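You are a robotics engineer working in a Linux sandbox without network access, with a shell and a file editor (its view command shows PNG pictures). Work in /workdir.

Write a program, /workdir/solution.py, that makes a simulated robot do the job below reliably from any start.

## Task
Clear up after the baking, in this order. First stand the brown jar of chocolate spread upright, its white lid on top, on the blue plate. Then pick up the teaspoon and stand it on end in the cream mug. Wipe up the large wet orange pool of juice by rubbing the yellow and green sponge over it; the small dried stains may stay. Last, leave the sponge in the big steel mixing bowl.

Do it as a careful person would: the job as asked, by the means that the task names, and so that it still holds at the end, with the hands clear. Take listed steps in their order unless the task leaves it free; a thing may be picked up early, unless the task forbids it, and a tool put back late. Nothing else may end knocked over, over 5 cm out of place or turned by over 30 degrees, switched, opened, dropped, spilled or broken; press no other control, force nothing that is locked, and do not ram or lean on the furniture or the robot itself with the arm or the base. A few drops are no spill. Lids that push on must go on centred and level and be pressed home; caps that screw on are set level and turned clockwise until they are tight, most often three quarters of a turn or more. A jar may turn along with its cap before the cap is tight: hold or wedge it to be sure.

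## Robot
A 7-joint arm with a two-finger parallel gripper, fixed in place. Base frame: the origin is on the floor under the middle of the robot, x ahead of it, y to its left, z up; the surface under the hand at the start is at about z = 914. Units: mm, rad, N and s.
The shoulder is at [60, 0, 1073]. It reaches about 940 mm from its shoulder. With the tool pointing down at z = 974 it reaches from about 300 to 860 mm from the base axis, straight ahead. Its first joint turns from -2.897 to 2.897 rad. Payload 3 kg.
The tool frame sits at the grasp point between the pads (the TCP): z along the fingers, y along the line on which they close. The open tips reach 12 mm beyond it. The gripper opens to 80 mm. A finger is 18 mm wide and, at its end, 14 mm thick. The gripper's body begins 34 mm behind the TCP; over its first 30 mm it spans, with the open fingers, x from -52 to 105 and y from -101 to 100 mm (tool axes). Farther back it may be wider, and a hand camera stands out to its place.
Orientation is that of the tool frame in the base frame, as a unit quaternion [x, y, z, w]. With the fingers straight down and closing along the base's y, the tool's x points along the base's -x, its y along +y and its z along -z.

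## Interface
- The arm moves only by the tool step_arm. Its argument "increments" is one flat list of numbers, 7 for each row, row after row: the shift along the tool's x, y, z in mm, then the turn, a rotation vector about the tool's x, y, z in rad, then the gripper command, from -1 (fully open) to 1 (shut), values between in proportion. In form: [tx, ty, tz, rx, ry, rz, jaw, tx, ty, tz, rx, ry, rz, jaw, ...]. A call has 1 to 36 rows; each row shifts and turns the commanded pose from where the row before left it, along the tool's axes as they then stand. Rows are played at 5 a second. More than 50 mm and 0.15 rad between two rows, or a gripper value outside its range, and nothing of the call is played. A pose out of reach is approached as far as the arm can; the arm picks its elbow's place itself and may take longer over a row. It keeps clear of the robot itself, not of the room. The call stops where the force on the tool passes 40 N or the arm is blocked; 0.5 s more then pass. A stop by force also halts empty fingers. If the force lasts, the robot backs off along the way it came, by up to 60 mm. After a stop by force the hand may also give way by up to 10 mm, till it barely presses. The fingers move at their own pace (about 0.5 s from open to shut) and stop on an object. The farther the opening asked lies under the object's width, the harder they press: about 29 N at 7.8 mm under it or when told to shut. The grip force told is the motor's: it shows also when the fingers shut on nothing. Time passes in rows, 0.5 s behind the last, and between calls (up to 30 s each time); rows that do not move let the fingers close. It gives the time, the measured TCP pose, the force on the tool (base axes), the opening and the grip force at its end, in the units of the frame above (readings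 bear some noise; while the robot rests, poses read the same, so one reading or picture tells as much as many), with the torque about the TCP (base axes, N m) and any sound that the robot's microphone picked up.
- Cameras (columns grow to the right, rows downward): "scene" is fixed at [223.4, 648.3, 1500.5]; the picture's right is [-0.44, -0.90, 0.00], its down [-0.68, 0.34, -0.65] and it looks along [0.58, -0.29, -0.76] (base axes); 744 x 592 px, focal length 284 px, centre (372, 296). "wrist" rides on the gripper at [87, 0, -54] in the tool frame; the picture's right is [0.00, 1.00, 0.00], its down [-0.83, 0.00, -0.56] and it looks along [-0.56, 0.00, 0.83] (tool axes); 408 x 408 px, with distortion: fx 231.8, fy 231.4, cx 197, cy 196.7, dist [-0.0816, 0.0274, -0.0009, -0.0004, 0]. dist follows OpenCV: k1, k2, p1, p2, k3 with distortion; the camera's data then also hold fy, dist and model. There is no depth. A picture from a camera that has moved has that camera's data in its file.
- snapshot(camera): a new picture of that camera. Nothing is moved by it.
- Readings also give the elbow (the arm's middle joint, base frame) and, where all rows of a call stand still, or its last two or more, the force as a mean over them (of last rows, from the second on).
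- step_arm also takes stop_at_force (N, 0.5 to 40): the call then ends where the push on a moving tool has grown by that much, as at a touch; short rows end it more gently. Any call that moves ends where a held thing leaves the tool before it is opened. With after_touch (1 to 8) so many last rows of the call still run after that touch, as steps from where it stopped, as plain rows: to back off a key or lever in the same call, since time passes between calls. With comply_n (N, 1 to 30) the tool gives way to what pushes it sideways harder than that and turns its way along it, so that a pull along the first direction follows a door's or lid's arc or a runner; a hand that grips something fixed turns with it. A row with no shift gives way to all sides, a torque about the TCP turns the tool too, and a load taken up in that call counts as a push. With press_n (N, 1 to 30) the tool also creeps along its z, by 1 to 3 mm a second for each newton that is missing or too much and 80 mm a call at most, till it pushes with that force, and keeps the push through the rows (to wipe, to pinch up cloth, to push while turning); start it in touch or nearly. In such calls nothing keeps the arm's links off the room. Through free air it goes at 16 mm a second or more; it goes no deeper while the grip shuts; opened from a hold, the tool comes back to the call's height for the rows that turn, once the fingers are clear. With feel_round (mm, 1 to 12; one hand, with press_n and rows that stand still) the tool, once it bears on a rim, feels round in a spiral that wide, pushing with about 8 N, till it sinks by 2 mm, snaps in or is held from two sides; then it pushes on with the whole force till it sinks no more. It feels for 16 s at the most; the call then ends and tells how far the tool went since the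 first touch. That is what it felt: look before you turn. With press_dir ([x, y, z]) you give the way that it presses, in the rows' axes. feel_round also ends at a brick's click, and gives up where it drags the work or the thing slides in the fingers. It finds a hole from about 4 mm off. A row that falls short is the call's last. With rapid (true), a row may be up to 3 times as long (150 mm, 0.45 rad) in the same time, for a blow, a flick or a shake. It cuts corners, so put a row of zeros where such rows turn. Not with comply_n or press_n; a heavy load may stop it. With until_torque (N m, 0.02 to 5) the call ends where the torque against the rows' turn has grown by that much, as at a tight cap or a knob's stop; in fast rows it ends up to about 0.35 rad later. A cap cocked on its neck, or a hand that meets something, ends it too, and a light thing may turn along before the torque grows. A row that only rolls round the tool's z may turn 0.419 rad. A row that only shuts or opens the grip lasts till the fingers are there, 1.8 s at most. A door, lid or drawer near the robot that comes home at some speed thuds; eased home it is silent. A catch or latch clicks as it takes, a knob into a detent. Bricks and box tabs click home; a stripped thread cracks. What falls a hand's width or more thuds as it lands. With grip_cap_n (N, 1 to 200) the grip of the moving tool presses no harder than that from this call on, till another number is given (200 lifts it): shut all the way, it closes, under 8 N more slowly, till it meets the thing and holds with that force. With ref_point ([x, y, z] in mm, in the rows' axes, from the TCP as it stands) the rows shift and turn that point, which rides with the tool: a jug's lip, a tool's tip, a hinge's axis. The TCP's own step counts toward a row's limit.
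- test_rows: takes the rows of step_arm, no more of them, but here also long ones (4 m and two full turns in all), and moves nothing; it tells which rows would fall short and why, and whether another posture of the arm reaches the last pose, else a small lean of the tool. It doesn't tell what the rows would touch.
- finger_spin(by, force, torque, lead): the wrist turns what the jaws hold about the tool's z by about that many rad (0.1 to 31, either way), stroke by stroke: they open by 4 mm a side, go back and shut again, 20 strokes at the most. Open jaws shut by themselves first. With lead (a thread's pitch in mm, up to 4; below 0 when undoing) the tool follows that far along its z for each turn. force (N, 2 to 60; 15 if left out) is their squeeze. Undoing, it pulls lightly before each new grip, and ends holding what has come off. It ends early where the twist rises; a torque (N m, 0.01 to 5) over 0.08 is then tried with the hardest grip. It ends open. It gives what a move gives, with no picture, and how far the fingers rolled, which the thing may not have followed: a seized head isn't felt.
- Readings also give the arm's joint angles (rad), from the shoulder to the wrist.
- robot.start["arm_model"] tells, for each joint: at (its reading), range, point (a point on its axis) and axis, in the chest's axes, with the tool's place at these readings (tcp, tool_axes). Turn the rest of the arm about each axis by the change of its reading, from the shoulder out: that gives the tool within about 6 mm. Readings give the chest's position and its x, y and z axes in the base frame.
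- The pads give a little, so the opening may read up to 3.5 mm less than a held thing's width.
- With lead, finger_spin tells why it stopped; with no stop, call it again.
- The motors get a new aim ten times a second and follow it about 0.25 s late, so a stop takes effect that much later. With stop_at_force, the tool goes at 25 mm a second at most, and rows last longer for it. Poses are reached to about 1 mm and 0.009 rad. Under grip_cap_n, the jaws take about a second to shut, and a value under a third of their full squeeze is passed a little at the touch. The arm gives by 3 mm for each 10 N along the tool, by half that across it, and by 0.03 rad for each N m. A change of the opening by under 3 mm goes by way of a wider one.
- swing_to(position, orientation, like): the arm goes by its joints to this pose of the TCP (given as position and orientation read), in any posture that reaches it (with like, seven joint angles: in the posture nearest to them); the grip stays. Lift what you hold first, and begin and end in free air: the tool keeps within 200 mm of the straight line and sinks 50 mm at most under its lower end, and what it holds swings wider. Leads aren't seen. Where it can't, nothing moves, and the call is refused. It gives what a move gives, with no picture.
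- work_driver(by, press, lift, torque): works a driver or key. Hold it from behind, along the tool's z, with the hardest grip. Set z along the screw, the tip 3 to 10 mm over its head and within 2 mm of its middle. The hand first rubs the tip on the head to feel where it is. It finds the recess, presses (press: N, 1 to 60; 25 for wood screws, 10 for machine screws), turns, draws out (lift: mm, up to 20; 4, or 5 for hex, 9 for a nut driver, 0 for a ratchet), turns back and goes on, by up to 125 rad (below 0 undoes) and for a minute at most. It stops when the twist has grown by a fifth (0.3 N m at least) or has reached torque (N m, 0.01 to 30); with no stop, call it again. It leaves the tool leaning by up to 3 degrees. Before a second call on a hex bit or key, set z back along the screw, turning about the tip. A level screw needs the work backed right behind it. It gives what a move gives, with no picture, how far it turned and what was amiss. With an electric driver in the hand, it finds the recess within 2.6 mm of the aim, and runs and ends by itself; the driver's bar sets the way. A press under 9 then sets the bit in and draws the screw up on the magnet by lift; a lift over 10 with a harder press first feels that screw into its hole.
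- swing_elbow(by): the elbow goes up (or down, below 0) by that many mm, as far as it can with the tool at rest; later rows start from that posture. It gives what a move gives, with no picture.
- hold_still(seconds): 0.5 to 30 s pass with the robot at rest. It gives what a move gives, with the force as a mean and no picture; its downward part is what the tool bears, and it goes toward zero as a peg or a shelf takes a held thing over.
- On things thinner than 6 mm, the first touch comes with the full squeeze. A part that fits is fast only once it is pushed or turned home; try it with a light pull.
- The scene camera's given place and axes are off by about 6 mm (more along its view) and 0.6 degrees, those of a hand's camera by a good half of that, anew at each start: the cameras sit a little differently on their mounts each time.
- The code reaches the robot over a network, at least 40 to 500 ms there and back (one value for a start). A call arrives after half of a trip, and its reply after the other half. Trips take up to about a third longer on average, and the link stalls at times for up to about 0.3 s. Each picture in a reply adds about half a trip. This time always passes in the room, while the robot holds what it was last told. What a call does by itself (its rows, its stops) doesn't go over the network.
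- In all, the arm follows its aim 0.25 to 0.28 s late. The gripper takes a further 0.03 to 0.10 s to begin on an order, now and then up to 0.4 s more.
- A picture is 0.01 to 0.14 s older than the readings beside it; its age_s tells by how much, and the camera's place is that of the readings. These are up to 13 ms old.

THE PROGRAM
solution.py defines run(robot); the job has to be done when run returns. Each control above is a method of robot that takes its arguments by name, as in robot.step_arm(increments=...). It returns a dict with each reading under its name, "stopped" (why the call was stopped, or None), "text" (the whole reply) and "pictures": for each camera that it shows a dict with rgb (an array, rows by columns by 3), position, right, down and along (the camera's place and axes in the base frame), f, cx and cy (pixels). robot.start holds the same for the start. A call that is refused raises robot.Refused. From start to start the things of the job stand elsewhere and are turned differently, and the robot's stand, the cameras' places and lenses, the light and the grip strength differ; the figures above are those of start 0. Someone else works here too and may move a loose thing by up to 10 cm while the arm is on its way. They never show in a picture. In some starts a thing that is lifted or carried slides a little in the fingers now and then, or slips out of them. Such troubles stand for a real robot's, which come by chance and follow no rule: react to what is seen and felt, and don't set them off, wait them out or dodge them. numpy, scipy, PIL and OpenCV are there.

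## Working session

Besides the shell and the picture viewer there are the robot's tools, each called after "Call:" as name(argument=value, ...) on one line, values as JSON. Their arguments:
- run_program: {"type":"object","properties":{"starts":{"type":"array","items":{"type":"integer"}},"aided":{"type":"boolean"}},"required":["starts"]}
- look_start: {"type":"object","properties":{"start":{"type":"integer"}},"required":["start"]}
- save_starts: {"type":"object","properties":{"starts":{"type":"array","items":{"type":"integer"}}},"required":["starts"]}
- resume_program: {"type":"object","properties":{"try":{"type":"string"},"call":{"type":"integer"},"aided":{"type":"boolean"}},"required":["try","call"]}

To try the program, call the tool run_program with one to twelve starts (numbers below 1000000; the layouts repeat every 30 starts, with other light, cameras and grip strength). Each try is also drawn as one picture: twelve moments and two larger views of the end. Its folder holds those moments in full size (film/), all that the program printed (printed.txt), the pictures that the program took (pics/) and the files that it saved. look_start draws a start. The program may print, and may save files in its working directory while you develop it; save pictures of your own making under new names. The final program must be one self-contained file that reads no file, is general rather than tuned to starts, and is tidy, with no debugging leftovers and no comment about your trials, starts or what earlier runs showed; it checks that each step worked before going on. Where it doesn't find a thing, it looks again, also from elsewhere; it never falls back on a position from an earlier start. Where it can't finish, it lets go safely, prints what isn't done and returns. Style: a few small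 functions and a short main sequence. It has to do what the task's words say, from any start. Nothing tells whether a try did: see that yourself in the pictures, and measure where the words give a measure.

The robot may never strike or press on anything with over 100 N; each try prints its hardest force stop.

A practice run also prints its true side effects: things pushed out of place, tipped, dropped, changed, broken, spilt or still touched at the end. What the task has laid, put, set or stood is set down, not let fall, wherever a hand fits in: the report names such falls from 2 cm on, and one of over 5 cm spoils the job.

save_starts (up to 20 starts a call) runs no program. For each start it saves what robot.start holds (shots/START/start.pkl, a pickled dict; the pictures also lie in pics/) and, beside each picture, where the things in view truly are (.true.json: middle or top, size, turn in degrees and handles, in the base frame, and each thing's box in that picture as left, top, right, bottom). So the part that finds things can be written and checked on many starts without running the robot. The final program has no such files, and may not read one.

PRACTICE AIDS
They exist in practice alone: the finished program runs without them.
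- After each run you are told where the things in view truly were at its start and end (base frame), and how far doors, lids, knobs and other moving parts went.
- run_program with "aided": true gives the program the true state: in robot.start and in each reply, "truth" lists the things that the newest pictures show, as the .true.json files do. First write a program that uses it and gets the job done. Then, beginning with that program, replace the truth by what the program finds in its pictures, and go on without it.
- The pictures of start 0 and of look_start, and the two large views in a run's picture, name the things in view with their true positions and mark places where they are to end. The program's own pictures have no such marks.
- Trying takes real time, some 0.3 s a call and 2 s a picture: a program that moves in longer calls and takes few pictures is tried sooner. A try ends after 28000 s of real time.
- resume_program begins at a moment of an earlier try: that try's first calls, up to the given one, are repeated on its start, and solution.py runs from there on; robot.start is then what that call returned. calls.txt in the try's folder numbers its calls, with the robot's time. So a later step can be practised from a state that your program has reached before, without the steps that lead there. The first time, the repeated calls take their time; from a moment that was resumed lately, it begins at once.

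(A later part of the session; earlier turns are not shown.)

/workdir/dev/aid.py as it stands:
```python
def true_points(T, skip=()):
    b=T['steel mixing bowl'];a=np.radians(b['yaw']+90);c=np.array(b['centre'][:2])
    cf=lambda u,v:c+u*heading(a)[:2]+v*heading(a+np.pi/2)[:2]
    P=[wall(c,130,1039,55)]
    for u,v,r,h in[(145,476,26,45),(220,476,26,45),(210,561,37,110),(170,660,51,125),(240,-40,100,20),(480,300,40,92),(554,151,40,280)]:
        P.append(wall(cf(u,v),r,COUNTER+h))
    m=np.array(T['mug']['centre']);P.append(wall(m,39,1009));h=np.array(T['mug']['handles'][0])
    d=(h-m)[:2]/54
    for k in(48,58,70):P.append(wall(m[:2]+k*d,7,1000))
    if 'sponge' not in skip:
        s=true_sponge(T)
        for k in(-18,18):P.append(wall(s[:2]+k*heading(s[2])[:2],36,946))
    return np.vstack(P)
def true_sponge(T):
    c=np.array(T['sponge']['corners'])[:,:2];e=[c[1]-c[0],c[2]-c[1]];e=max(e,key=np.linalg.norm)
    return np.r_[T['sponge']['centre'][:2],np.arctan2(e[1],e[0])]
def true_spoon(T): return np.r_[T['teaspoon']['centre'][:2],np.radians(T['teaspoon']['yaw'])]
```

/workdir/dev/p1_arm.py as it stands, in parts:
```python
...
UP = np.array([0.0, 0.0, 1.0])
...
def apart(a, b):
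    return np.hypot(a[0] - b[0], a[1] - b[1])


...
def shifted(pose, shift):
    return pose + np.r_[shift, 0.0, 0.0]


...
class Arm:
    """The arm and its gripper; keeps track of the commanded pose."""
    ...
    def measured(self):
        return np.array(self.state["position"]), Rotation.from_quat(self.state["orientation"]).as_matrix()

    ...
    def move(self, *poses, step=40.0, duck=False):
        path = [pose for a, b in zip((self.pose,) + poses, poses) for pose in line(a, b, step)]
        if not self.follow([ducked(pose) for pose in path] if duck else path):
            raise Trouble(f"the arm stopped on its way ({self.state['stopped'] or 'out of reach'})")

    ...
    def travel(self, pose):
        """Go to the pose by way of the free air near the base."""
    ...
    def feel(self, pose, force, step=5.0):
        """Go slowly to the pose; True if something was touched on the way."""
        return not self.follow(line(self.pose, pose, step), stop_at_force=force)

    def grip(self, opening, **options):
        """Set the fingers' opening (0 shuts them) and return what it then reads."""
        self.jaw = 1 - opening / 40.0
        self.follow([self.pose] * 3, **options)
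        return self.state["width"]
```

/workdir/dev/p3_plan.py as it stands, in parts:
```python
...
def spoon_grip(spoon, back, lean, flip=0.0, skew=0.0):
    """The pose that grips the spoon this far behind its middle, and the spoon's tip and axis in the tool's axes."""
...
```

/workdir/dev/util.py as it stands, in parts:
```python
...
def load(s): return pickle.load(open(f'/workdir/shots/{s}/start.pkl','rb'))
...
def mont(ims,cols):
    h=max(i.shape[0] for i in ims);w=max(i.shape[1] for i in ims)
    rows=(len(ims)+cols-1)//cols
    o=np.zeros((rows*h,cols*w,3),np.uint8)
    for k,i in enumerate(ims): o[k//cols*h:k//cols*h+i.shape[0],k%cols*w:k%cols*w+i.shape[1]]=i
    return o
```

Call:
run_program(starts=[32,33,34,36,37,38,39,40,41,42], aided=true)

```text
start 32: the program ran to its end; ended at 58 s after 44 calls; force stops 0; side effects: top sponge was laid on the spill, not wiped over it; picture: runs/006_start32/film.png
truly, at the start (base frame, mm): choc spread jar middle [420.0, -170.0, 973.0], turned -90.0 degrees; side plate middle [368.0, -502.0, 924.0], turned -118.0 degrees; teaspoon middle [564.0, 116.0, 921.0], turned 52.0 degrees; mug middle [855.0, -35.0, 961.0], turned 63.0 degrees; sponge middle [703.0, 95.0, 930.0]; steel mixing bowl middle [420.0, -170.0, 976.0], turned -90.0 degrees; lid middle [420.0, -170.0, 1021.0], turned -90.0 degrees; coffee pod middle [565.0, 305.0, 936.0], turned -90.0 degrees; can lid middle [630.0, 390.0, 1024.0], turned -90.0 degrees; coffee pod middle [640.0, 305.0, 936.0], turned -50.0 degrees
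truly, at the end (base frame, mm): choc spread jar middle [369.0, -500.0, 975.0], turned -123.0 degrees; side plate middle [368.0, -502.0, 924.0], turned -118.0 degrees; teaspoon middle [475.0, 78.0, 921.0], turned 50.0 degrees; mug middle [855.0, -35.0, 961.0], turned 63.0 degrees; sponge middle [703.0, 95.0, 930.0]; steel mixing bowl middle [420.0, -170.0, 976.0], turned -90.0 degrees; coffee pod middle [565.0, 305.0, 936.0], turned -90.0 degrees; can lid middle [630.0, 390.0, 1024.0], turned -90.0 degrees; coffee pod middle [640.0, 305.0, 936.0], turned -50.0 degrees; food can middle [630.0, 390.0, 968.0], turned -90.0 degrees
truly, parts that move: coffee drawer slides from 0 (shut) to 380 (open) mm: 0 at the start, 0 to 0 on the way, 0 at the end; utensil drawer slides from 0 (shut) to 380 (open) mm: 0 at the start, 0 to 0 on the way, 0 at the end
ERR Trouble('the arm stopped in a swing (the held thing left the tool; the commanded pose is now the measured one)') 410

start 33: the program ran to its end; ended at 156 s after 110 calls; force stops 0; side effects: none; picture: runs/006_start33/film.png
truly, at the start (base frame, mm): choc spread jar middle [520.0, -220.0, 973.0], turned -90.0 degrees; side plate middle [536.0, -468.0, 924.0], turned -177.0 degrees; teaspoon middle [679.0, 4.0, 921.0], turned -119.0 degrees; mug middle [921.0, -63.0, 961.0], turned 102.0 degrees; sponge middle [780.0, 60.0, 930.0]; steel mixing bowl middle [520.0, -220.0, 976.0], turned -90.0 degrees; can lid middle [730.0, 340.0, 1024.0], turned -90.0 degrees; coffee pod middle [665.0, 255.0, 936.0], turned -90.0 degrees; pod jar lid middle [690.0, 440.0, 1028.0], turned -28.0 degrees
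truly, at the end (base frame, mm): choc spread jar middle [535.0, -469.0, 975.0], turned -109.0 degrees; side plate middle [536.0, -468.0, 924.0], turned -177.0 degrees; teaspoon middle [945.0, -81.0, 985.0], turned 142.0 degrees; mug middle [921.0, -63.0, 961.0], turned 103.0 degrees; sponge middle [521.0, -219.0, 934.0]; steel mixing bowl middle [520.0, -220.0, 976.0], turned -90.0 degrees; lid middle [535.0, -469.0, 1024.0], turned -109.0 degrees; side plate middle [760.0, -260.0, 924.0], turned -90.0 degrees
truly, parts that move: coffee drawer slides from 0 (shut) to 380 (open) mm: 0 at the start, 0 to 0 on the way, 0 at the end; utensil drawer slides from 0 (shut) to 380 (open) mm: 0 at the start, 0 to 0 on the way, 0 at the end; degreaser trigger turns from 0 (shut) to 22 (open) degrees: -0 at the start, -0 to -0 on the way, -0 at the end

start 34: the program ran to its end; ended at 134 s after 94 calls; force stops 0; side effects: none; picture: runs/006_start34/film.png
truly, at the start (base frame, mm): choc spread jar middle [488.0, 177.0, 973.0], turned -45.0 degrees; side plate middle [733.0, -84.0, 924.0], turned -38.0 degrees; teaspoon middle [567.0, 462.0, 921.0], turned 147.0 degrees; mug middle [699.0, 580.0, 961.0], turned 31.0 degrees; sponge middle [375.0, 585.0, 930.0]; steel mixing bowl middle [488.0, 177.0, 976.0], turned -45.0 degrees; lid middle [488.0, 177.0, 1021.0], turned -45.0 degrees; side plate middle [686.0, 318.0, 924.0], turned -45.0 degrees
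truly, at the end (base frame, mm): choc spread jar middle [733.0, -83.0, 975.0], turned -75.0 degrees; side plate middle [733.0, -84.0, 924.0], turned -38.0 degrees; teaspoon middle [708.0, 589.0, 990.0], turned -135.0 degrees; mug middle [699.0, 580.0, 961.0], turned 31.0 degrees; sponge middle [488.0, 177.0, 934.0]; steel mixing bowl middle [488.0, 177.0, 976.0], turned -45.0 degrees; side plate middle [686.0, 318.0, 924.0], turned -45.0 degrees; lid middle [733.0, -83.0, 1024.0], turned -75.0 degrees
truly, parts that move: degreaser trigger turns from 0 (shut) to 22 (open) degrees: -0 at the start, -0 to -0 on the way, -0 at the end

start 36: the program ran to its end; ended at 161 s after 106 calls; force stops 1, the hardest at 40 N; side effects: none; picture: runs/006_start36/film.png
truly, at the start (base frame, mm): choc spread jar middle [420.0, -270.0, 973.0], turned -90.0 degrees; side plate middle [387.0, -647.0, 924.0], turned -43.0 degrees; teaspoon middle [587.0, -15.0, 921.0], turned 174.0 degrees; mug middle [688.0, -121.0, 961.0], turned -81.0 degrees; sponge middle [725.0, 38.0, 930.0]; steel mixing bowl middle [420.0, -270.0, 976.0], turned -90.0 degrees; lid middle [420.0, -270.0, 1021.0], turned -90.0 degrees
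truly, at the end (base frame, mm): choc spread jar middle [386.0, -646.0, 975.0], turned -116.0 degrees; side plate middle [387.0, -647.0, 924.0], turned -43.0 degrees; teaspoon middle [705.0, -120.0, 987.0], turned 176.0 degrees; mug middle [687.0, -121.0, 961.0], turned -80.0 degrees; sponge middle [420.0, -270.0, 934.0]; steel mixing bowl middle [420.0, -270.0, 976.0], turned -90.0 degrees; side plate middle [660.0, -310.0, 924.0], turned -90.0 degrees; lid middle [386.0, -646.0, 1024.0], turned -116.0 degrees
truly, parts that move: coffee drawer slides from 0 (shut) to 380 (open) mm: 0 at the start, 0 to 0 on the way, 0 at the end; utensil drawer slides from 0 (shut) to 380 (open) mm: 0 at the start, 0 to 0 on the way, 0 at the end

start 37: the program ran to its end; ended at 99 s after 64 calls; force stops 0; side effects: top sponge was laid on the spill, not wiped over it; picture: runs/006_start37/film.png
truly, at the start (base frame, mm): choc spread jar middle [523.0, 141.0, 973.0], turned -45.0 degrees; side plate middle [717.0, -127.0, 924.0], turned -20.0 degrees; teaspoon middle [564.0, 605.0, 921.0], turned 97.0 degrees; mug middle [648.0, 481.0, 961.0], turned 38.0 degrees; sponge middle [393.0, 511.0, 930.0]; steel mixing bowl middle [523.0, 141.0, 976.0], turned -45.0 degrees; lid middle [523.0, 141.0, 1021.0], turned -45.0 degrees
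truly, at the end (base frame, mm): choc spread jar middle [717.0, -127.0, 975.0], turned -73.0 degrees; side plate middle [717.0, -127.0, 924.0], turned -20.0 degrees; teaspoon middle [556.0, 404.0, 921.0], turned -173.0 degrees; mug middle [648.0, 481.0, 961.0], turned 38.0 degrees; sponge middle [393.0, 511.0, 930.0]; steel mixing bowl middle [523.0, 141.0, 976.0], turned -45.0 degrees; side plate middle [721.0, 283.0, 924.0], turned -45.0 degrees; coffee pod middle [290.0, 580.0, 936.0], turned -45.0 degrees; coffee pod middle [343.0, 633.0, 936.0], turned -5.0 degrees; degreaser spray head middle [809.0, 639.0, 1054.0], turned -45.0 degrees; can lid middle [276.0, 686.0, 1024.0], turned -45.0 degrees; tumbler middle [651.0, 693.0, 960.0], turned -45.0 degrees; degreaser bottle middle [803.0, 633.0, 1028.0], turned -45.0 degrees; food can middle [276.0, 686.0, 968.0], turned -45.0 degrees
truly, parts that move: coffee drawer slides from 0 (shut) to 380 (open) mm: 0 at the start, 0 to 0 on the way, 0 at the end; utensil drawer slides from 0 (shut) to 380 (open) mm: 0 at the start, 0 to 0 on the way, 0 at the end
ERR Trouble('the arm stopped on its way (stopped in row 15: the held thing left the tool; the commanded pose is now the measured one)') 415

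start 38: the program ran to its end; ended at 135 s after 99 calls; force stops 1, the hardest at 40 N; side effects: none; picture: runs/006_start38/film.png
truly, at the start (base frame, mm): choc spread jar middle [420.0, -170.0, 973.0], turned -90.0 degrees; side plate middle [407.0, -604.0, 924.0], turned -103.0 degrees; teaspoon middle [561.0, 118.0, 921.0], turned -54.0 degrees; mug middle [706.0, 6.0, 961.0], turned -168.0 degrees; sponge middle [689.0, 127.0, 930.0]; steel mixing bowl middle [420.0, -170.0, 976.0], turned -90.0 degrees; can lid middle [630.0, 390.0, 1024.0], turned -90.0 degrees; pod jar lid middle [590.0, 490.0, 1028.0], turned -28.0 degrees; coffee pod middle [565.0, 305.0, 936.0], turned -90.0 degrees
truly, at the end (base frame, mm): choc spread jar middle [407.0, -605.0, 975.0], turned -125.0 degrees; side plate middle [407.0, -604.0, 924.0], turned -103.0 degrees; teaspoon middle [734.0, -7.0, 983.0], turned 158.0 degrees; mug middle [706.0, 6.0, 961.0], turned -168.0 degrees; sponge middle [419.0, -170.0, 934.0]; steel mixing bowl middle [420.0, -170.0, 976.0], turned -90.0 degrees; side plate middle [660.0, -210.0, 924.0], turned -90.0 degrees
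truly, parts that move: coffee drawer slides from 0 (shut) to 380 (open) mm: 0 at the start, 0 to 0 on the way, 0 at the end; utensil drawer slides from 0 (shut) to 380 (open) mm: 0 at the start, 0 to 0 on the way, 0 at the end; degreaser trigger turns from 0 (shut) to 22 (open) degrees: -0 at the start, -0 to -0 on the way, -0 at the end

start 39: the program ran to its end; ended at 51 s after 38 calls; force stops 0; side effects: top sponge was laid on the spill, not wiped over it; spoon was dragged, not carried; picture: runs/006_start39/film.png
truly, at the start (base frame, mm): choc spread jar middle [523.0, 142.0, 973.0], turned -45.0 degrees; side plate middle [759.0, -134.0, 924.0], turned -8.0 degrees; teaspoon middle [503.0, 384.0, 921.0], turned 68.0 degrees; mug middle [549.0, 574.0, 961.0], turned -167.0 degrees; sponge middle [360.0, 526.0, 930.0]; steel mixing bowl middle [523.0, 142.0, 976.0], turned -45.0 degrees; lid middle [523.0, 142.0, 1021.0], turned -45.0 degrees
truly, at the end (base frame, mm): choc spread jar middle [760.0, -134.0, 975.0], turned -73.0 degrees; side plate middle [759.0, -134.0, 924.0], turned -8.0 degrees; teaspoon middle [494.0, 302.0, 921.0], turned 67.0 degrees; mug middle [549.0, 574.0, 961.0], turned -167.0 degrees; sponge middle [360.0, 526.0, 930.0]; steel mixing bowl middle [523.0, 142.0, 976.0], turned -45.0 degrees; side plate middle [721.0, 283.0, 924.0], turned -45.0 degrees; coffee pod middle [290.0, 580.0, 936.0], turned -45.0 degrees; coffee pod middle [343.0, 633.0, 936.0], turned -5.0 degrees; tumbler middle [650.0, 693.0, 960.0], turned -45.0 degrees; can lid middle [275.0, 686.0, 1024.0], turned -45.0 degrees; food can middle [275.0, 686.0, 968.0], turned -45.0 degrees; degreaser bottle middle [802.0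, 633.0, 1028.0], turned -45.0 degrees; noodle bowl middle [898.0, 446.0, 956.0], turned -45.0 degrees; degreaser spray head middle [809.0, 640.0, 1054.0], turned -45.0 degrees
truly, parts that move: utensil drawer slides from 0 (shut) to 380 (open) mm: 0 at the start, 0 to 0 on the way, 0 at the end
ERR IndexError('list index out of range') 399

start 40: the program ran to its end; ended at 162 s after 106 calls; force stops 0; side effects: none; picture: runs/006_start40/film.png
truly, at the start (base frame, mm): choc spread jar middle [453.0, 212.0, 973.0], turned -45.0 degrees; side plate middle [665.0, -66.0, 924.0], turned -115.0 degrees; teaspoon middle [459.0, 524.0, 921.0], turned 153.0 degrees; mug middle [620.0, 605.0, 961.0], turned 93.0 degrees; sponge middle [276.0, 533.0, 930.0]; steel mixing bowl middle [453.0, 212.0, 976.0], turned -45.0 degrees; lid middle [453.0, 212.0, 1021.0], turned -45.0 degrees
truly, at the end (base frame, mm): choc spread jar middle [664.0, -66.0, 975.0], turned -80.0 degrees; side plate middle [665.0, -66.0, 924.0], turned -115.0 degrees; teaspoon middle [644.0, 599.0, 987.0], turned 164.0 degrees; mug middle [620.0, 605.0, 961.0], turned 93.0 degrees; sponge middle [455.0, 215.0, 934.0]; steel mixing bowl middle [453.0, 212.0, 976.0], turned -45.0 degrees; side plate middle [651.0, 354.0, 924.0], turned -45.0 degrees
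truly, parts that move: coffee drawer slides from 0 (shut) to 380 (open) mm: 0 at the start, 0 to 0 on the way, 0 at the end; degreaser trigger turns from 0 (shut) to 22 (open) degrees: -0 at the start, -0 to -0 on the way, -0 at the end

start 41: the program ran to its end; ended at 195 s after 110 calls; force stops 0; side effects: none; picture: runs/006_start41/film.png
truly, at the start (base frame, mm): choc spread jar middle [488.0, 177.0, 973.0], turned -45.0 degrees; side plate middle [663.0, -63.0, 924.0], turned 81.0 degrees; teaspoon middle [307.0, 535.0, 921.0], turned -131.0 degrees; mug middle [676.0, 567.0, 961.0], turned 16.0 degrees; sponge middle [426.0, 393.0, 930.0]; steel mixing bowl middle [488.0, 177.0, 976.0], turned -45.0 degrees
truly, at the end (base frame, mm): choc spread jar middle [663.0, -63.0, 975.0], turned -73.0 degrees; side plate middle [663.0, -63.0, 924.0], turned 81.0 degrees; teaspoon middle [688.0, 574.0, 990.0], turned -158.0 degrees; mug middle [676.0, 567.0, 961.0], turned 16.0 degrees; sponge middle [489.0, 176.0, 934.0]; steel mixing bowl middle [488.0, 177.0, 976.0], turned -45.0 degrees; lid middle [663.0, -63.0, 1024.0], turned -73.0 degrees; side plate middle [686.0, 318.0, 924.0], turned -45.0 degrees
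truly, parts that move: coffee drawer slides from 0 (shut) to 380 (open) mm: 0 at the start, 0 to 0 on the way, 0 at the end; utensil drawer slides from 0 (shut) to 380 (open) mm: 0 at the start, 0 to 0 on the way, 0 at the end; degreaser trigger turns from 0 (shut) to 22 (open) degrees: -0 at the start, -0 to -0 on the way, -0 at the end

start 42: the program ran to its end; ended at 86 s after 53 calls; force stops 0; side effects: spoon is still touched; top sponge was laid on the spill, not wiped over it; picture: runs/006_start42/film.png
truly, at the start (base frame, mm): choc spread jar middle [417.0, 177.0, 973.0], turned -45.0 degrees; side plate middle [611.0, -55.0, 924.0], turned 54.0 degrees; teaspoon middle [359.0, 398.0, 921.0], turned -99.0 degrees; mug middle [599.0, 599.0, 961.0], turned -112.0 degrees; sponge middle [251.0, 517.0, 930.0]; steel mixing bowl middle [417.0, 177.0, 976.0], turned -45.0 degrees; lid middle [417.0, 177.0, 1021.0], turned -45.0 degrees
truly, at the end (base frame, mm): choc spread jar middle [611.0, -56.0, 975.0], turned -77.0 degrees; side plate middle [611.0, -55.0, 924.0], turned 54.0 degrees; teaspoon middle [516.0, 505.0, 996.0], turned -119.0 degrees; mug middle [599.0, 599.0, 961.0], turned -112.0 degrees; sponge middle [251.0, 517.0, 930.0]; steel mixing bowl middle [417.0, 177.0, 976.0], turned -45.0 degrees; degreaser bottle middle [696.0, 668.0, 1028.0], turned -45.0 degrees; tumbler middle [544.0, 728.0, 960.0], turned -45.0 degrees; side plate middle [615.0, 318.0, 924.0], turned -45.0 degrees; noodle bowl middle [792.0, 481.0, 956.0], turned -45.0 degrees; coffee pod middle [237.0, 668.0, 936.0], turned -5.0 degrees; coffee pod middle [184.0, 615.0, 936.0], turned -45.0 degrees; food can middle [170.0, 721.0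, 968.0], turned -45.0 degrees
truly, parts that move: utensil drawer slides from 0 (shut) to 380 (open) mm: 0 at the start, 0 to 0 on the way, 0 at the end
ERR Trouble('the arm stopped on its way (out of reach)') 416
```

```bash
cd /workdir
for s in 32 33 34 36 37 38 39 40 41 42; do echo "== $s"; grep -E "^(held|moved|direct|in |stand|laid|spoon|over)" runs/006_start$s/out.txt | sed -E 's/ t [0-9.]+ pose (\[[^]]*\]) q (\[[^]]*\]) err \[[^]]*\] F \[[^]]*\]/ /; s/ +/ /g' | cut -c1-90 | tr '\n' ';'; echo; done; grep -h "40 N\|stopped" runs/006_start3[68]/out.txt | cut -c1-220
```

```text
== 32
direct False 72 [546.76 93.94 927. 4.05 0. ] [-98. -0. 6.] reach True;spoon w 6.4 37.3 None ;held [-98. -1. 10.] angle 3.09 3 6.4;
== 33
direct False 58 [686.27 17.12 927. 4.21 0. ] [85. -0. 6.] reach True;spoon w 6.3 43.1 None ;held [85. 2. 6.] angle 0.00 0 6.3;laid True [626.2 77.3 927. 4.9 -0. ] w 6.3 43.1 stopped in row 8: the for ;direct True 6 [621.64 105.67 929.93 4.83 0.55] [93. -0. 67.] reach True;spoon w 7.2 42.2 None ;held [66. 1. 98.] angle 0.90 20 7.2;stand 12.0 [ 912.25 -62.36 1038.81 3.07 -0.67] True;held [65. -0. 98.] angle 0.90 91 7.2;held [66. -0. 99.] angle 0.90 91 7.2;over w 7.2 43.6 None ;in True plan 1038.4 w 7.2 43.7 stopped in row 16: the fo ;
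== 34
direct True 4 [603.9 438.04 929.93 2.57 0.55] [93. -0. 67.] reach True;spoon w 7.5 39.5 None ;held [93. 2. 68.] angle 0.55 0 7.5;stand 12.0 [ 692.41 574.02 1035.35 3.88 -1.02] True;held [90. 0. 67.] angle 0.55 91 7.1;held [90. -0. 67.] angle 0.55 91 7.1;over w 7.1 40.2 None ;in True plan 1032.9 w 7.1 40.1 stopped in row 16: the fo ;
== 36
direct False 41 [614.85 -17.93 929.12 3.04 -0.3 ] [ 96. 0. -21.] reach True;spoon w 6.9 33.1 None ;held [ 95. 3. -21.] angle -0.30 0 6.9;laid True [539.5 27. 929.1 4.7 -0.3] w 6.9 33.2 stopped in row 9: the for ;direct True 5 [540.23 43.99 929.98 4.73 0.7 ] [81. -0. 80.] reach True;spoon w 7.2 32.9 None ;held [78. 1. 85.] angle 0.79 5 7.2;stand 12.0 [ 683.26 -120.09 1035.68 2.95 -0.78] True;held [79. -1. 82.] angle 0.73 86 7.2;held [83. 3. 79.] angle 0.68 88 7.2;over w 7.2 32.6 None ;in True plan 1034.8 w 7.2 33.0 stopped in row 16: the fo ;
== 37
direct False 26 [567.41 577.21 927. 4.83 0. ] [-98. 0. 6.] reach True;spoon w 6.4 45.0 None ;held [-98. -1. 6.] angle 3.14 0 6.4;laid True [468.9 428.8 927. 6.3 -0. ] w 6.6 45.0 stopped in row 9: the for ;direct True 3 [487.97 428.54 929.56 3.18 0.4 ] [102. -0. 52.] reach False;spoon w 7.3 44.5 None ;held [69. 3. 95.] angle 0.87 27 7.2;stand 12.0 [ 641.16 475.4 1038.35 3.83 -0.7 ] True;
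== 38
direct True 5 [535.14 153.6 929.56 5.34 0.4 ] [102. -0. 52.] reach True;moved;direct True 5 [485.34 160.72 929.56 5.25 0.4 ] [102. 0. 52.] reach True;spoon w 7.6 43.2 None ;held [101. 1. 56.] angle 0.45 3 7.6;stand 10.2 [ 700.97 9.37 1036.02 2.55 -1.12] True;held [100. 4. 57.] angle 0.43 89 7.6;held [100. -1. 57.] angle 0.43 91 7.6;over w 7.6 42.6 None ;in True plan 1036.0 w 7.5 43.1 stopped in row 16: the fo ;
== 39
direct False 42 [497.38 370.09 929.12 4.33 0.3 ] [-84. 0. -17.] reach True;moved;
== 40
direct False 72 [483.95 511.29 927. 2.67 0. ] [98. -0. 6.] reach True;spoon w 6.9 25.9 None ;held [99. 2. 10.] angle 0.05 3 6.9;laid True [423. 531.9 927. 4.1 0. ] w 6.9 26.1 stopped in row 9: the for ;direct True 4 [432.6 543.48 929.93 4.12 0.55] [93. -0. 67.] reach True;spoon w 7.6 26.3 None ;held [89. 1. 72.] angle 0.66 6 7.6;stand 12.0 [ 618.33 603.2 1035.57 3.97 -0.91] True;held [92. 0. 62.] angle 0.51 85 7.1;held [89. -2. 65.] angle 0.55 93 7.1;over w 7.1 26.0 None ;in True plan 1031.3 w 7.1 25.8 stopped in row 16: the fo ;
== 41
direct False 36 [325.37 556.13 927. 4. 0. ] [98. -0. 6.] reach True;spoon w 6.7 33.5 None ;held [100. 0. 11.] angle 0.07 4 6.7;laid True [506.5 547.3 927. 5.6 -0. ] w 6.7 33.3 stopped in row 9: the for ;direct True 6 [495.29 557.28 929.93 5.59 0.55] [93. -0. 67.] reach True;spoon w 7.4 33.6 None ;held [89. -2. 72.] angle 0.63 5 7.4;stand 12.0 [ 671.91 563.23 1035.27 3.89 -0.94] True;held [95. -1. 64.] angle 0.49 86 7.4;held [93. 2. 68.] angle 0.56 94 7.4;over w 7.4 32.9 None ;in True plan 1034.8 w 7.4 33.1 stopped in row 16: the fo ;
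== 42
direct False 63 [363.38 425.66 927. 4.56 0. ] [98. -0. 6.] reach True;moved;direct True 3 [444.6 457.76 929.56 4.61 0.4 ] [102. -0. 52.] reach True;spoon w 0.9 34.3 None ;held [ -6. -5. 120.] angle 1.89 95 0.8;stand -50.0 [ 620.24 622.6 1036.74 3.98 0.31] False;held [ 1. -4. 121.] angle 1.78 96 0.8;
down t 29.1 pose [386.7, -646.1, 1019.8, 2.04, 0.0] q [-0.873, 0.627, -0.321, 1.325, 0.202, 1.22, -0.101] err [0. 0. 0.] F [0.2, 0.2, -4.7] w 71.6 32.5 stopped in row 6: the for 
touch True plan z 929.1 t 57.2 pose [613.6, -17.7, 928.5, 3.04, -0.3] q [-0.232, 0.148, 0.188, 2.405, -0.148, 0.298, 0.192] err [0. 0. 0.] F [-0.1, 0.7, 0.6] w 35.8 0.1 stopped in row 10: the fo 
laid True [539.5  27.  929.1   4.7  -0.3] t 73.3 pose [539.9, 27.4, 929.3, 4.74, -0.3] q [0.159, 0.04, -0.169, 2.429, 0.464, 0.737, -1.969] err [0. 0. 0.] F [-0.5, -0.6, 0.7] w 6.9 33.2 stopped in row 9: the for 
touch True plan z 930.0 t 86.5 pose [540.6, 44.0, 928.9, 4.73, 0.7] q [0.141, 0.157, 0.161, 2.295, -0.803, 1.093, -0.75] err [0. 0. 0.] F [-1.1, -0.7, 1.0] w 35.4 0.1 stopped in row 10: the fo 
in True plan 1034.8 t 106.9 pose [679.0, -117.6, 1034.6, 2.95, -0.84] q [-0.154, 0.147, -0.04, 2.377, -0.03, -0.22, 0.031] err [0. 0. 0.] F [0.6, 0.5, 0.5] w 7.2 33.0 stopped in row 16: the fo 
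wipe touch True t 137.8 pose [420.1, 19.8, 935.9, 3.69, -0.0] q [0.007, -0.333, 0.054, 2.826, 0.026, 0.649, -0.515] err [0. 0. 0.] F [0.5, 0.1, 1.0] w 37.5 8.7 stopped in row 7: the for 
bowl True t 156.7 pose [420.5, -270.5, 939.1, 2.5, -0.0] q [-0.387, -0.08, -0.257, 2.545, -0.04, 0.67, 0.026] err [0. 0. 0.] F [-0.4, 0.1, 0.9] w 37.2 9.0 stopped in row 20: the fo 
down t 28.8 pose [407.2, -604.8, 1021.4, 2.09, 0.0] q [-0.405, 0.684, -0.873, 1.461, 0.534, 1.246, -0.283] err [0. 0. 0.] F [0.3, 0.9, -5.1] w 72.8 42.7 stopped in row 6: the for 
touch True plan z 929.6 t 62.5 pose [485.3, 160.9, 928.8, 5.25, 0.4] q [0.265, -0.033, 0.187, 2.532, -0.632, 0.707, -1.161] err [0. 0. 0.] F [-0.1, -0.3, 1.1] w 36.0 0.1 stopped in row 10: the fo 
in True plan 1036.0 t 82.1 pose [698.8, 10.8, 1034.8, 2.55, -1.14] q [-1.159, 0.565, 1.398, 2.217, -2.073, 1.077, 2.072] err [0. 0. 0.] F [-0.5, -0.1, 0.0] w 7.5 43.1 stopped in row 16: the fo 
sponge t 103.6 pose [688.1, 127.6, 936.7, 4.32, 0.0] q [0.171, 0.428, 0.033, 1.838, -0.014, 0.88, -0.969] err [0. 0. 0.] F [0.6, 0.0, 0.1] w 35.9 8.3 stopped in row 3: the hel 
wipe touch True t 113.3 pose [420.9, 119.3, 935.4, 3.97, 0.0] q [0.183, -0.272, 0.147, 2.765, 0.065, 0.649, -0.559] err [0. 0. 0.] F [0.5, -0.6, 1.4] w 37.0 8.6 stopped in row 8: the for 
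bowl True t 131.0 pose [419.6, -170.5, 939.0, 2.7, -0.0] q [-0.276, -0.229, -0.176, 2.709, -0.061, 0.656, 0.042] err [0. 0. 0.] F [0.2, 0.7, 1.0] w 36.9 8.2 stopped in row 20: the fo 
```

```bash
cd /workdir; for s in 32 36 37 38; do echo == $s; grep -v -E "(step_arm|snapshot|test_rows|swing_to)$" runs/006_start$s/calls.txt | cut -c1-110 | grep -v "as much as was\|changed by"; done; cat > dev/lg.py <<'E'
import pickle,glob,sys,cv2,numpy as np
from util import mont
def log(run,s): return pickle.load(open(f'/workdir/runs/{run}_start{s}/log.pkl','rb'))
def show(items,cols,sc=1,out='/workdir/dev/m.png'):
    ims=[]
    for name,im in items:
        i=cv2.resize(np.ascontiguousarray(im[:,:,::-1]),None,fx=sc,fy=sc,interpolation=cv2.INTER_AREA if sc<1 else cv2.INTER_CUBIC);cv2.putText(i,name,(3,14),0,.5,(0,0,255),1);ims.append(i)
    cv2.imwrite(out,mont(ims,cols))
E
cd dev; python3 - <<'E'
from lg import *
it=[]
for s in (32,33,37,42,34):
    for tag,p,T,st in log('006',s):
        if tag in('spoonheld',): it.append((f'{s} {tag}',p['rgb'][:,120:290]))
for tag,p,T,st in log('006',42):
    if tag=='spoonlow': it.append(('42low',p['rgb'][:,120:290]))
show(it,9,1.2)
E
```

```text
== 32
== 36
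== 37
== 38
```

View /workdir/dev/m.png

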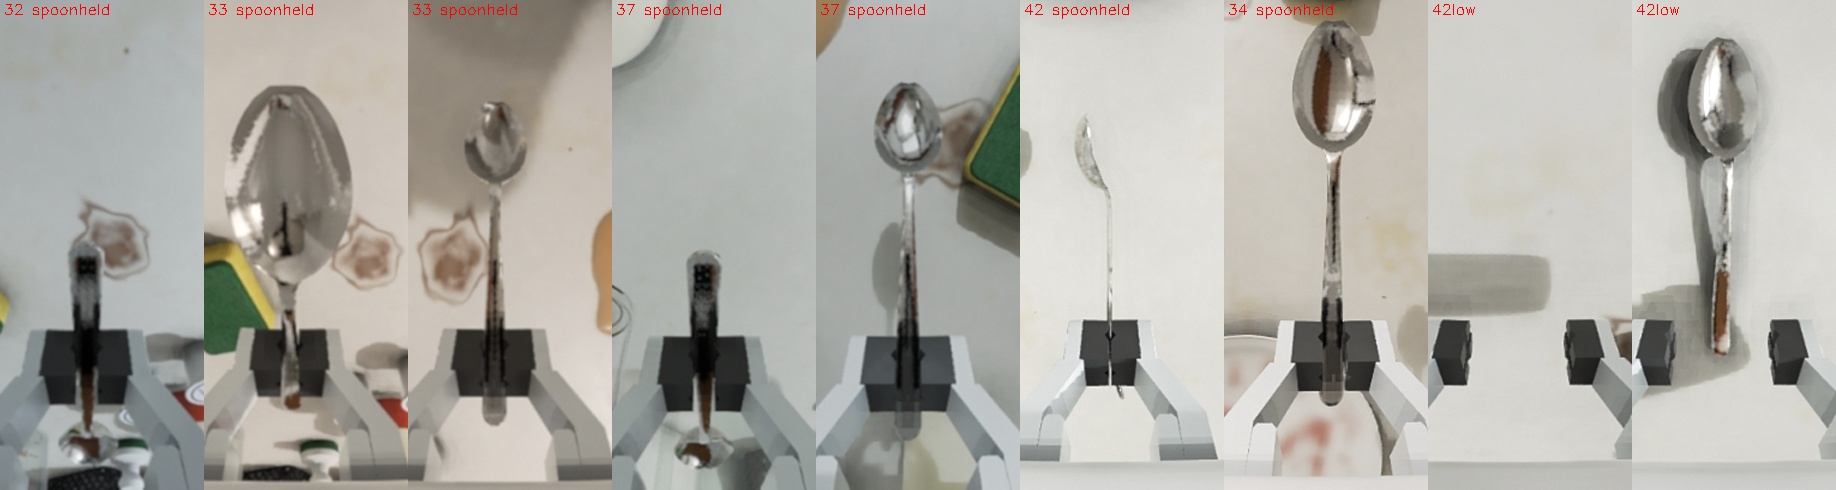

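```bash
cd /workdir/dev; cat > harness.py <<'E'
import pickle,contextlib,traceback
np.set_printoptions(suppress=True)
class Spy:
    def __init__(s,robot): s.r=robot;s.start=robot.start;s.Refused=robot.Refused;s.n=0;s.f=open('spy.txt','w');s.T={};s.pics=[];s.state=robot.start;s.upd(robot.start)
    def upd(s,r):
        for x in r.get('truth',[]):
            if x['name']=='side plate' and 'steel mixing bowl' in s.T and 'side plate' in s.T and apart(x['centre'],s.T['side plate']['centre'])>150: continue
            s.T[x['name']]=x
    def __getattr__(s,name):
        def call(**k):
            s.n+=1;r=getattr(s.r,name)(**k);s.upd(r)
            import sys;fr=sys._getframe(1);who=[]
            while fr and len(who)<6 and fr.f_code.co_name not in('run','<module>'): who.append(f'{fr.f_code.co_name}:{fr.f_lineno}');fr=fr.f_back
            if 'position' in r:
                s.state={a:b for a,b in r.items() if a not in('truth','pictures')}
                extra=[l for l in r['text'].split('\n') if l.split(':')[0] not in('time','position','orientation','ft_force','mean force','wrist_torque','width','grasp_force','joint angles','elbow','chest position','chest axes',"joints allow a turn about the tool's z of")]
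                print(s.n,name,r['time'],r['position'],'F',r['ft_force'],'w',r['width'],'q',[round(x,2) for x in r['joint angles']],r['stopped'] or '',*extra,'@',*who[1:],file=s.f,flush=True)
            else:
                print(s.n,name,k.get('camera',''),r['text'][:90] if name=='test_rows' else '','@',*who,file=s.f,flush=True)
                for c,p in r['pictures'].items(): s.pics.append((f'{s.n} '+' '.join(who),p,dict(s.T),s.state))
            return r
        return call
E
cat > exp1.py <<'E'
def run(robot):
    robot=Spy(robot);arm=Arm(robot);T=robot.T
    def held():
        p,R=arm.measured();t=T['teaspoon'];c=np.array(t['centre']);ax=c-t['handles'][0];ax/=np.linalg.norm(ax)
        f,top=t['foot_top_z'];return 'tilt %d w %.1f dz %.0f'%(t['tilt'],arm.state['width'],c[2]-p[2])
    sp=true_spoon(T);first=True
    for lean,back,clear,cap in [(.55,44,1,200),(.55,44,1,200),(.55,44,0,200),(.55,34,1,200),(.55,34,0,200),(.55,25,0,200),(.4,44,1,200),(.4,44,0,200),(.4,34,0,200),(.7,44,0,200),(.7,34,0,200),(.55,44,0,12),(.55,34,0,12),(0,34,0,200),(0,44,0,200),(.2,34,0,200)]:
        for k in range(2):
            sp=true_spoon(T);pose,tip,axis=spoon_grip(sp,back,lean)
            arm.grip(36)
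            if first: arm.travel(shifted(pose,80*UP));robot.snapshot(camera='wrist');first=False
            else: arm.move(shifted(arm.pose,30*UP),shifted(pose,40*UP))
            arm.move(shifted(pose,12*UP))
            if apart(sp,true_spoon(T))<3: break
        arm.feel(shifted(pose,-5*UP),3,3);z=arm.pose[2]
        arm.move(shifted(arm.pose,clear*UP));arm.grip(0,grip_cap_n=cap);arm.grip(0);a=held()
        arm.move(shifted(pose,30*UP),step=8);b=held()
        arm.move(shifted(pose,90*UP));c=held()
        arm.move(shifted(pose,np.array([40,0,90])),shifted(pose,np.array([-40,30,120])),shifted(pose,90*UP));d=held()
        print(lean,back,clear,cap,'z %.1f'%(z-pose[2]),'|',a,'|',b,'|',c,'|',d,arm.state['grasp_force'],flush=True)
        arm.move(shifted(pose,2*UP),step=15)
E
cat p1_arm.py p3_plan.py aid.py harness.py exp1.py > ../solution.py
```

```text
(no output)
```

Call:
run_program(starts=[5,35], aided=true)

```text
start 5: the program ran to its end; ended at 262 s after 179 calls; force stops 1, the hardest at 40 N; side effects: spoon is still touched; top sponge was laid on the spill, not wiped over it; picture: runs/007_start5/film.png
truly, at the start (base frame, mm): choc spread jar middle [417.0, 177.0, 973.0], turned -45.0 degrees; side plate middle [677.0, -113.0, 924.0], turned 164.0 degrees; teaspoon middle [286.0, 429.0, 921.0], turned -61.0 degrees; mug middle [567.0, 568.0, 961.0], turned 50.0 degrees; sponge middle [455.0, 421.0, 930.0]; steel mixing bowl middle [417.0, 177.0, 976.0], turned -45.0 degrees; lid middle [417.0, 177.0, 1021.0], turned -45.0 degrees
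truly, at the end (base frame, mm): choc spread jar middle [417.0, 177.0, 973.0], turned -45.0 degrees; side plate middle [677.0, -113.0, 924.0], turned 164.0 degrees; teaspoon middle [275.0, 434.0, 923.0], turned -60.0 degrees; mug middle [567.0, 568.0, 961.0], turned 50.0 degrees; sponge middle [455.0, 421.0, 930.0]; steel mixing bowl middle [417.0, 177.0, 976.0], turned -45.0 degrees; coffee pod middle [184.0, 615.0, 936.0], turned -45.0 degrees; coffee pod middle [237.0, 668.0, 936.0], turned -5.0 degrees; food can middle [170.0, 721.0, 968.0], turned -45.0 degrees; lid middle [417.0, 177.0, 1021.0], turned -45.0 degrees; side plate middle [615.0, 318.0, 924.0], turned -45.0 degrees; tumbler middle [544.0, 728.0, 960.0], turned -45.0 degrees; measuring jug middle [396.0, 863.0, 986.0], turned -25.0 degrees
0.55 44 1 200 z -0.8 | tilt 0 w 7.7 dz -8 | tilt 1 w 7.7 dz -8 | tilt 0 w 7.7 dz -9 | tilt 0 w 7.7 dz -9 19.6
0.55 44 1 200 z -0.9 | tilt 0 w 7.7 dz -9 | tilt 0 w 7.7 dz -9 | tilt 0 w 7.7 dz -9 | tilt 0 w 7.7 dz -9 20.1
0.55 44 0 200 z -0.7 | tilt 5 w 7.9 dz -8 | tilt 5 w 7.9 dz -8 | tilt 5 w 7.9 dz -8 | tilt 4 w 7.9 dz -8 19.8
0.55 34 1 200 z -0.7 | tilt 5 w 6.9 dz -9 | tilt 5 w 6.9 dz -8 | tilt 6 w 6.9 dz -9 | tilt 5 w 6.9 dz -9 20.2
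0.55 34 0 200 z -0.9 | tilt 0 w 7.1 dz -8 | tilt 0 w 7.1 dz -8 | tilt 0 w 7.1 dz -8 | tilt 0 w 7.1 dz -8 20.0
0.55 25 0 200 z -0.5 | tilt 0 w 7.1 dz -8 | tilt 0 w 7.1 dz -8 | tilt 0 w 7.1 dz -8 | tilt 0 w 7.1 dz -8 19.9
0.4 44 1 200 z -0.9 | tilt 3 w 7.6 dz -8 | tilt 17 w 7.8 dz -23 | tilt 18 w 7.8 dz -24 | tilt 20 w 7.8 dz -25 20.4
0.4 44 0 200 z -0.7 | tilt 6 w 7.9 dz -8 | tilt 6 w 7.9 dz -7 | tilt 6 w 7.9 dz -8 | tilt 6 w 7.9 dz -8 20.6
0.4 34 0 200 z -0.6 | tilt 5 w 7.0 dz -8 | tilt 5 w 7.0 dz -8 | tilt 5 w 7.0 dz -8 | tilt 5 w 7.0 dz -7 19.3
0.7 44 0 200 z -0.8 | tilt 2 w 7.7 dz -9 | tilt 2 w 7.7 dz -9 | tilt 2 w 7.7 dz -8 | tilt 2 w 7.7 dz -8 20.0
0.7 34 0 200 z -0.9 | tilt 3 w 6.9 dz -8 | tilt 3 w 6.9 dz -8 | tilt 3 w 6.9 dz -8 | tilt 3 w 6.9 dz -8 20.1
0.55 44 0 12 z -0.6 | tilt 0 w 7.5 dz -8 | tilt 0 w 7.5 dz -8 | tilt 0 w 7.5 dz -8 | tilt 0 w 7.5 dz -9 14.1
0.55 34 0 12 z -0.9 | tilt 2 w 7.4 dz -8 | tilt 2 w 7.4 dz -8 | tilt 2 w 7.4 dz -8 | tilt 2 w 7.4 dz -7 10.7
0 34 0 200 z -0.6 | tilt 0 w 7.0 dz -5 | tilt 0 w 7.0 dz -6 | tilt 0 w 7.0 dz -5 | tilt 0 w 7.0 dz -5 20.3
0 44 0 200 z -0.7 | tilt 1 w 8.3 dz -5 | tilt 1 w 8.3 dz -5 | tilt 1 w 8.3 dz -5 | tilt 1 w 8.3 dz -5 20.0
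0.2 34 0 200 z -0.6 | tilt 5 w 7.1 dz -7 | tilt 5 w 7.1 dz -7 | tilt 5 w 7.1 dz -6 | tilt 5 w 7.1 dz -7 20.2

start 35: the program ran to its end; ended at 251 s after 179 calls; force stops 0; side effects: spoon is still touched; top sponge was laid on the spill, not wiped over it; picture: runs/007_start35/film.png
truly, at the start (base frame, mm): choc spread jar middle [417.0, 177.0, 973.0], turned -45.0 degrees; side plate middle [677.0, -113.0, 924.0], turned 164.0 degrees; teaspoon middle [286.0, 429.0, 921.0], turned -61.0 degrees; mug middle [567.0, 568.0, 961.0], turned 50.0 degrees; sponge middle [455.0, 421.0, 930.0]; steel mixing bowl middle [417.0, 177.0, 976.0], turned -45.0 degrees; lid middle [417.0, 177.0, 1021.0], turned -45.0 degrees; side plate middle [615.0, 318.0, 924.0], turned -45.0 degrees
truly, at the end (base frame, mm): choc spread jar middle [417.0, 177.0, 973.0], turned -45.0 degrees; side plate middle [677.0, -113.0, 924.0], turned 164.0 degrees; teaspoon middle [285.0, 432.0, 922.0], turned -63.0 degrees; mug middle [567.0, 568.0, 961.0], turned 50.0 degrees; sponge middle [455.0, 421.0, 930.0]; steel mixing bowl middle [417.0, 177.0, 976.0], turned -45.0 degrees; coffee pod middle [184.0, 615.0, 936.0], turned -45.0 degrees; coffee pod middle [237.0, 668.0, 936.0], turned -5.0 degrees; lid middle [417.0, 177.0, 1021.0], turned -45.0 degrees; side plate middle [615.0, 318.0, 924.0], turned -45.0 degrees; tumbler middle [544.0, 728.0, 960.0], turned -45.0 degrees; measuring jug middle [396.0, 863.0, 986.0], turned -25.0 degrees
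0.55 44 1 200 z -0.9 | tilt 4 w 7.8 dz -8 | tilt 4 w 7.8 dz -8 | tilt 4 w 7.8 dz -8 | tilt 3 w 7.8 dz -8 35.2
0.55 44 1 200 z -0.8 | tilt 5 w 7.5 dz -9 | tilt 6 w 7.5 dz -11 | tilt 6 w 7.5 dz -12 | tilt 7 w 7.5 dz -12 35.4
0.55 44 0 200 z -0.7 | tilt 6 w 7.4 dz -8 | tilt 6 w 7.4 dz -8 | tilt 6 w 7.4 dz -8 | tilt 6 w 7.4 dz -9 34.8
0.55 34 1 200 z -0.9 | tilt 1 w 6.9 dz -9 | tilt 1 w 6.9 dz -9 | tilt 1 w 6.9 dz -9 | tilt 1 w 6.9 dz -9 35.2
0.55 34 0 200 z -0.9 | tilt 4 w 6.4 dz -8 | tilt 4 w 6.4 dz -7 | tilt 4 w 6.4 dz -8 | tilt 3 w 6.4 dz -8 34.5
0.55 25 0 200 z -0.8 | tilt 5 w 6.8 dz -8 | tilt 5 w 6.8 dz -8 | tilt 5 w 6.8 dz -9 | tilt 5 w 6.8 dz -8 35.2
0.4 44 1 200 z -0.8 | tilt 3 w 8.0 dz -9 | tilt 8 w 8.0 dz -15 | tilt 8 w 8.0 dz -14 | tilt 9 w 8.0 dz -16 35.0
0.4 44 0 200 z -0.9 | tilt 5 w 7.3 dz -8 | tilt 5 w 7.3 dz -8 | tilt 5 w 7.3 dz -8 | tilt 5 w 7.3 dz -8 35.2
0.4 34 0 200 z -0.9 | tilt 5 w 7.1 dz -8 | tilt 5 w 7.1 dz -7 | tilt 5 w 7.1 dz -7 | tilt 5 w 7.1 dz -8 34.3
0.7 44 0 200 z -0.9 | tilt 6 w 7.2 dz -8 | tilt 6 w 7.2 dz -8 | tilt 5 w 7.2 dz -8 | tilt 6 w 7.2 dz -8 35.4
0.7 34 0 200 z -0.8 | tilt 0 w 6.9 dz -8 | tilt 0 w 6.9 dz -8 | tilt 0 w 6.9 dz -9 | tilt 0 w 6.9 dz -8 34.8
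0.55 44 0 12 z -0.8 | tilt 4 w 7.7 dz -8 | tilt 4 w 7.7 dz -8 | tilt 4 w 7.7 dz -8 | tilt 4 w 7.7 dz -9 24.7
0.55 34 0 12 z -0.8 | tilt 6 w 7.0 dz -8 | tilt 5 w 7.0 dz -9 | tilt 5 w 7.0 dz -8 | tilt 6 w 7.0 dz -9 26.1
0 34 0 200 z -0.7 | tilt 0 w 7.0 dz -5 | tilt 0 w 7.0 dz -5 | tilt 0 w 7.0 dz -5 | tilt 0 w 7.0 dz -5 35.0
0 44 0 200 z -0.7 | tilt 1 w 7.6 dz -5 | tilt 1 w 7.6 dz -5 | tilt 1 w 7.6 dz -5 | tilt 1 w 7.6 dz -5 34.5
0.2 34 0 200 z -0.6 | tilt 0 w 6.8 dz -7 | tilt 0 w 6.8 dz -7 | tilt 0 w 6.8 dz -7 | tilt 0 w 6.8 dz -7 35.0
```

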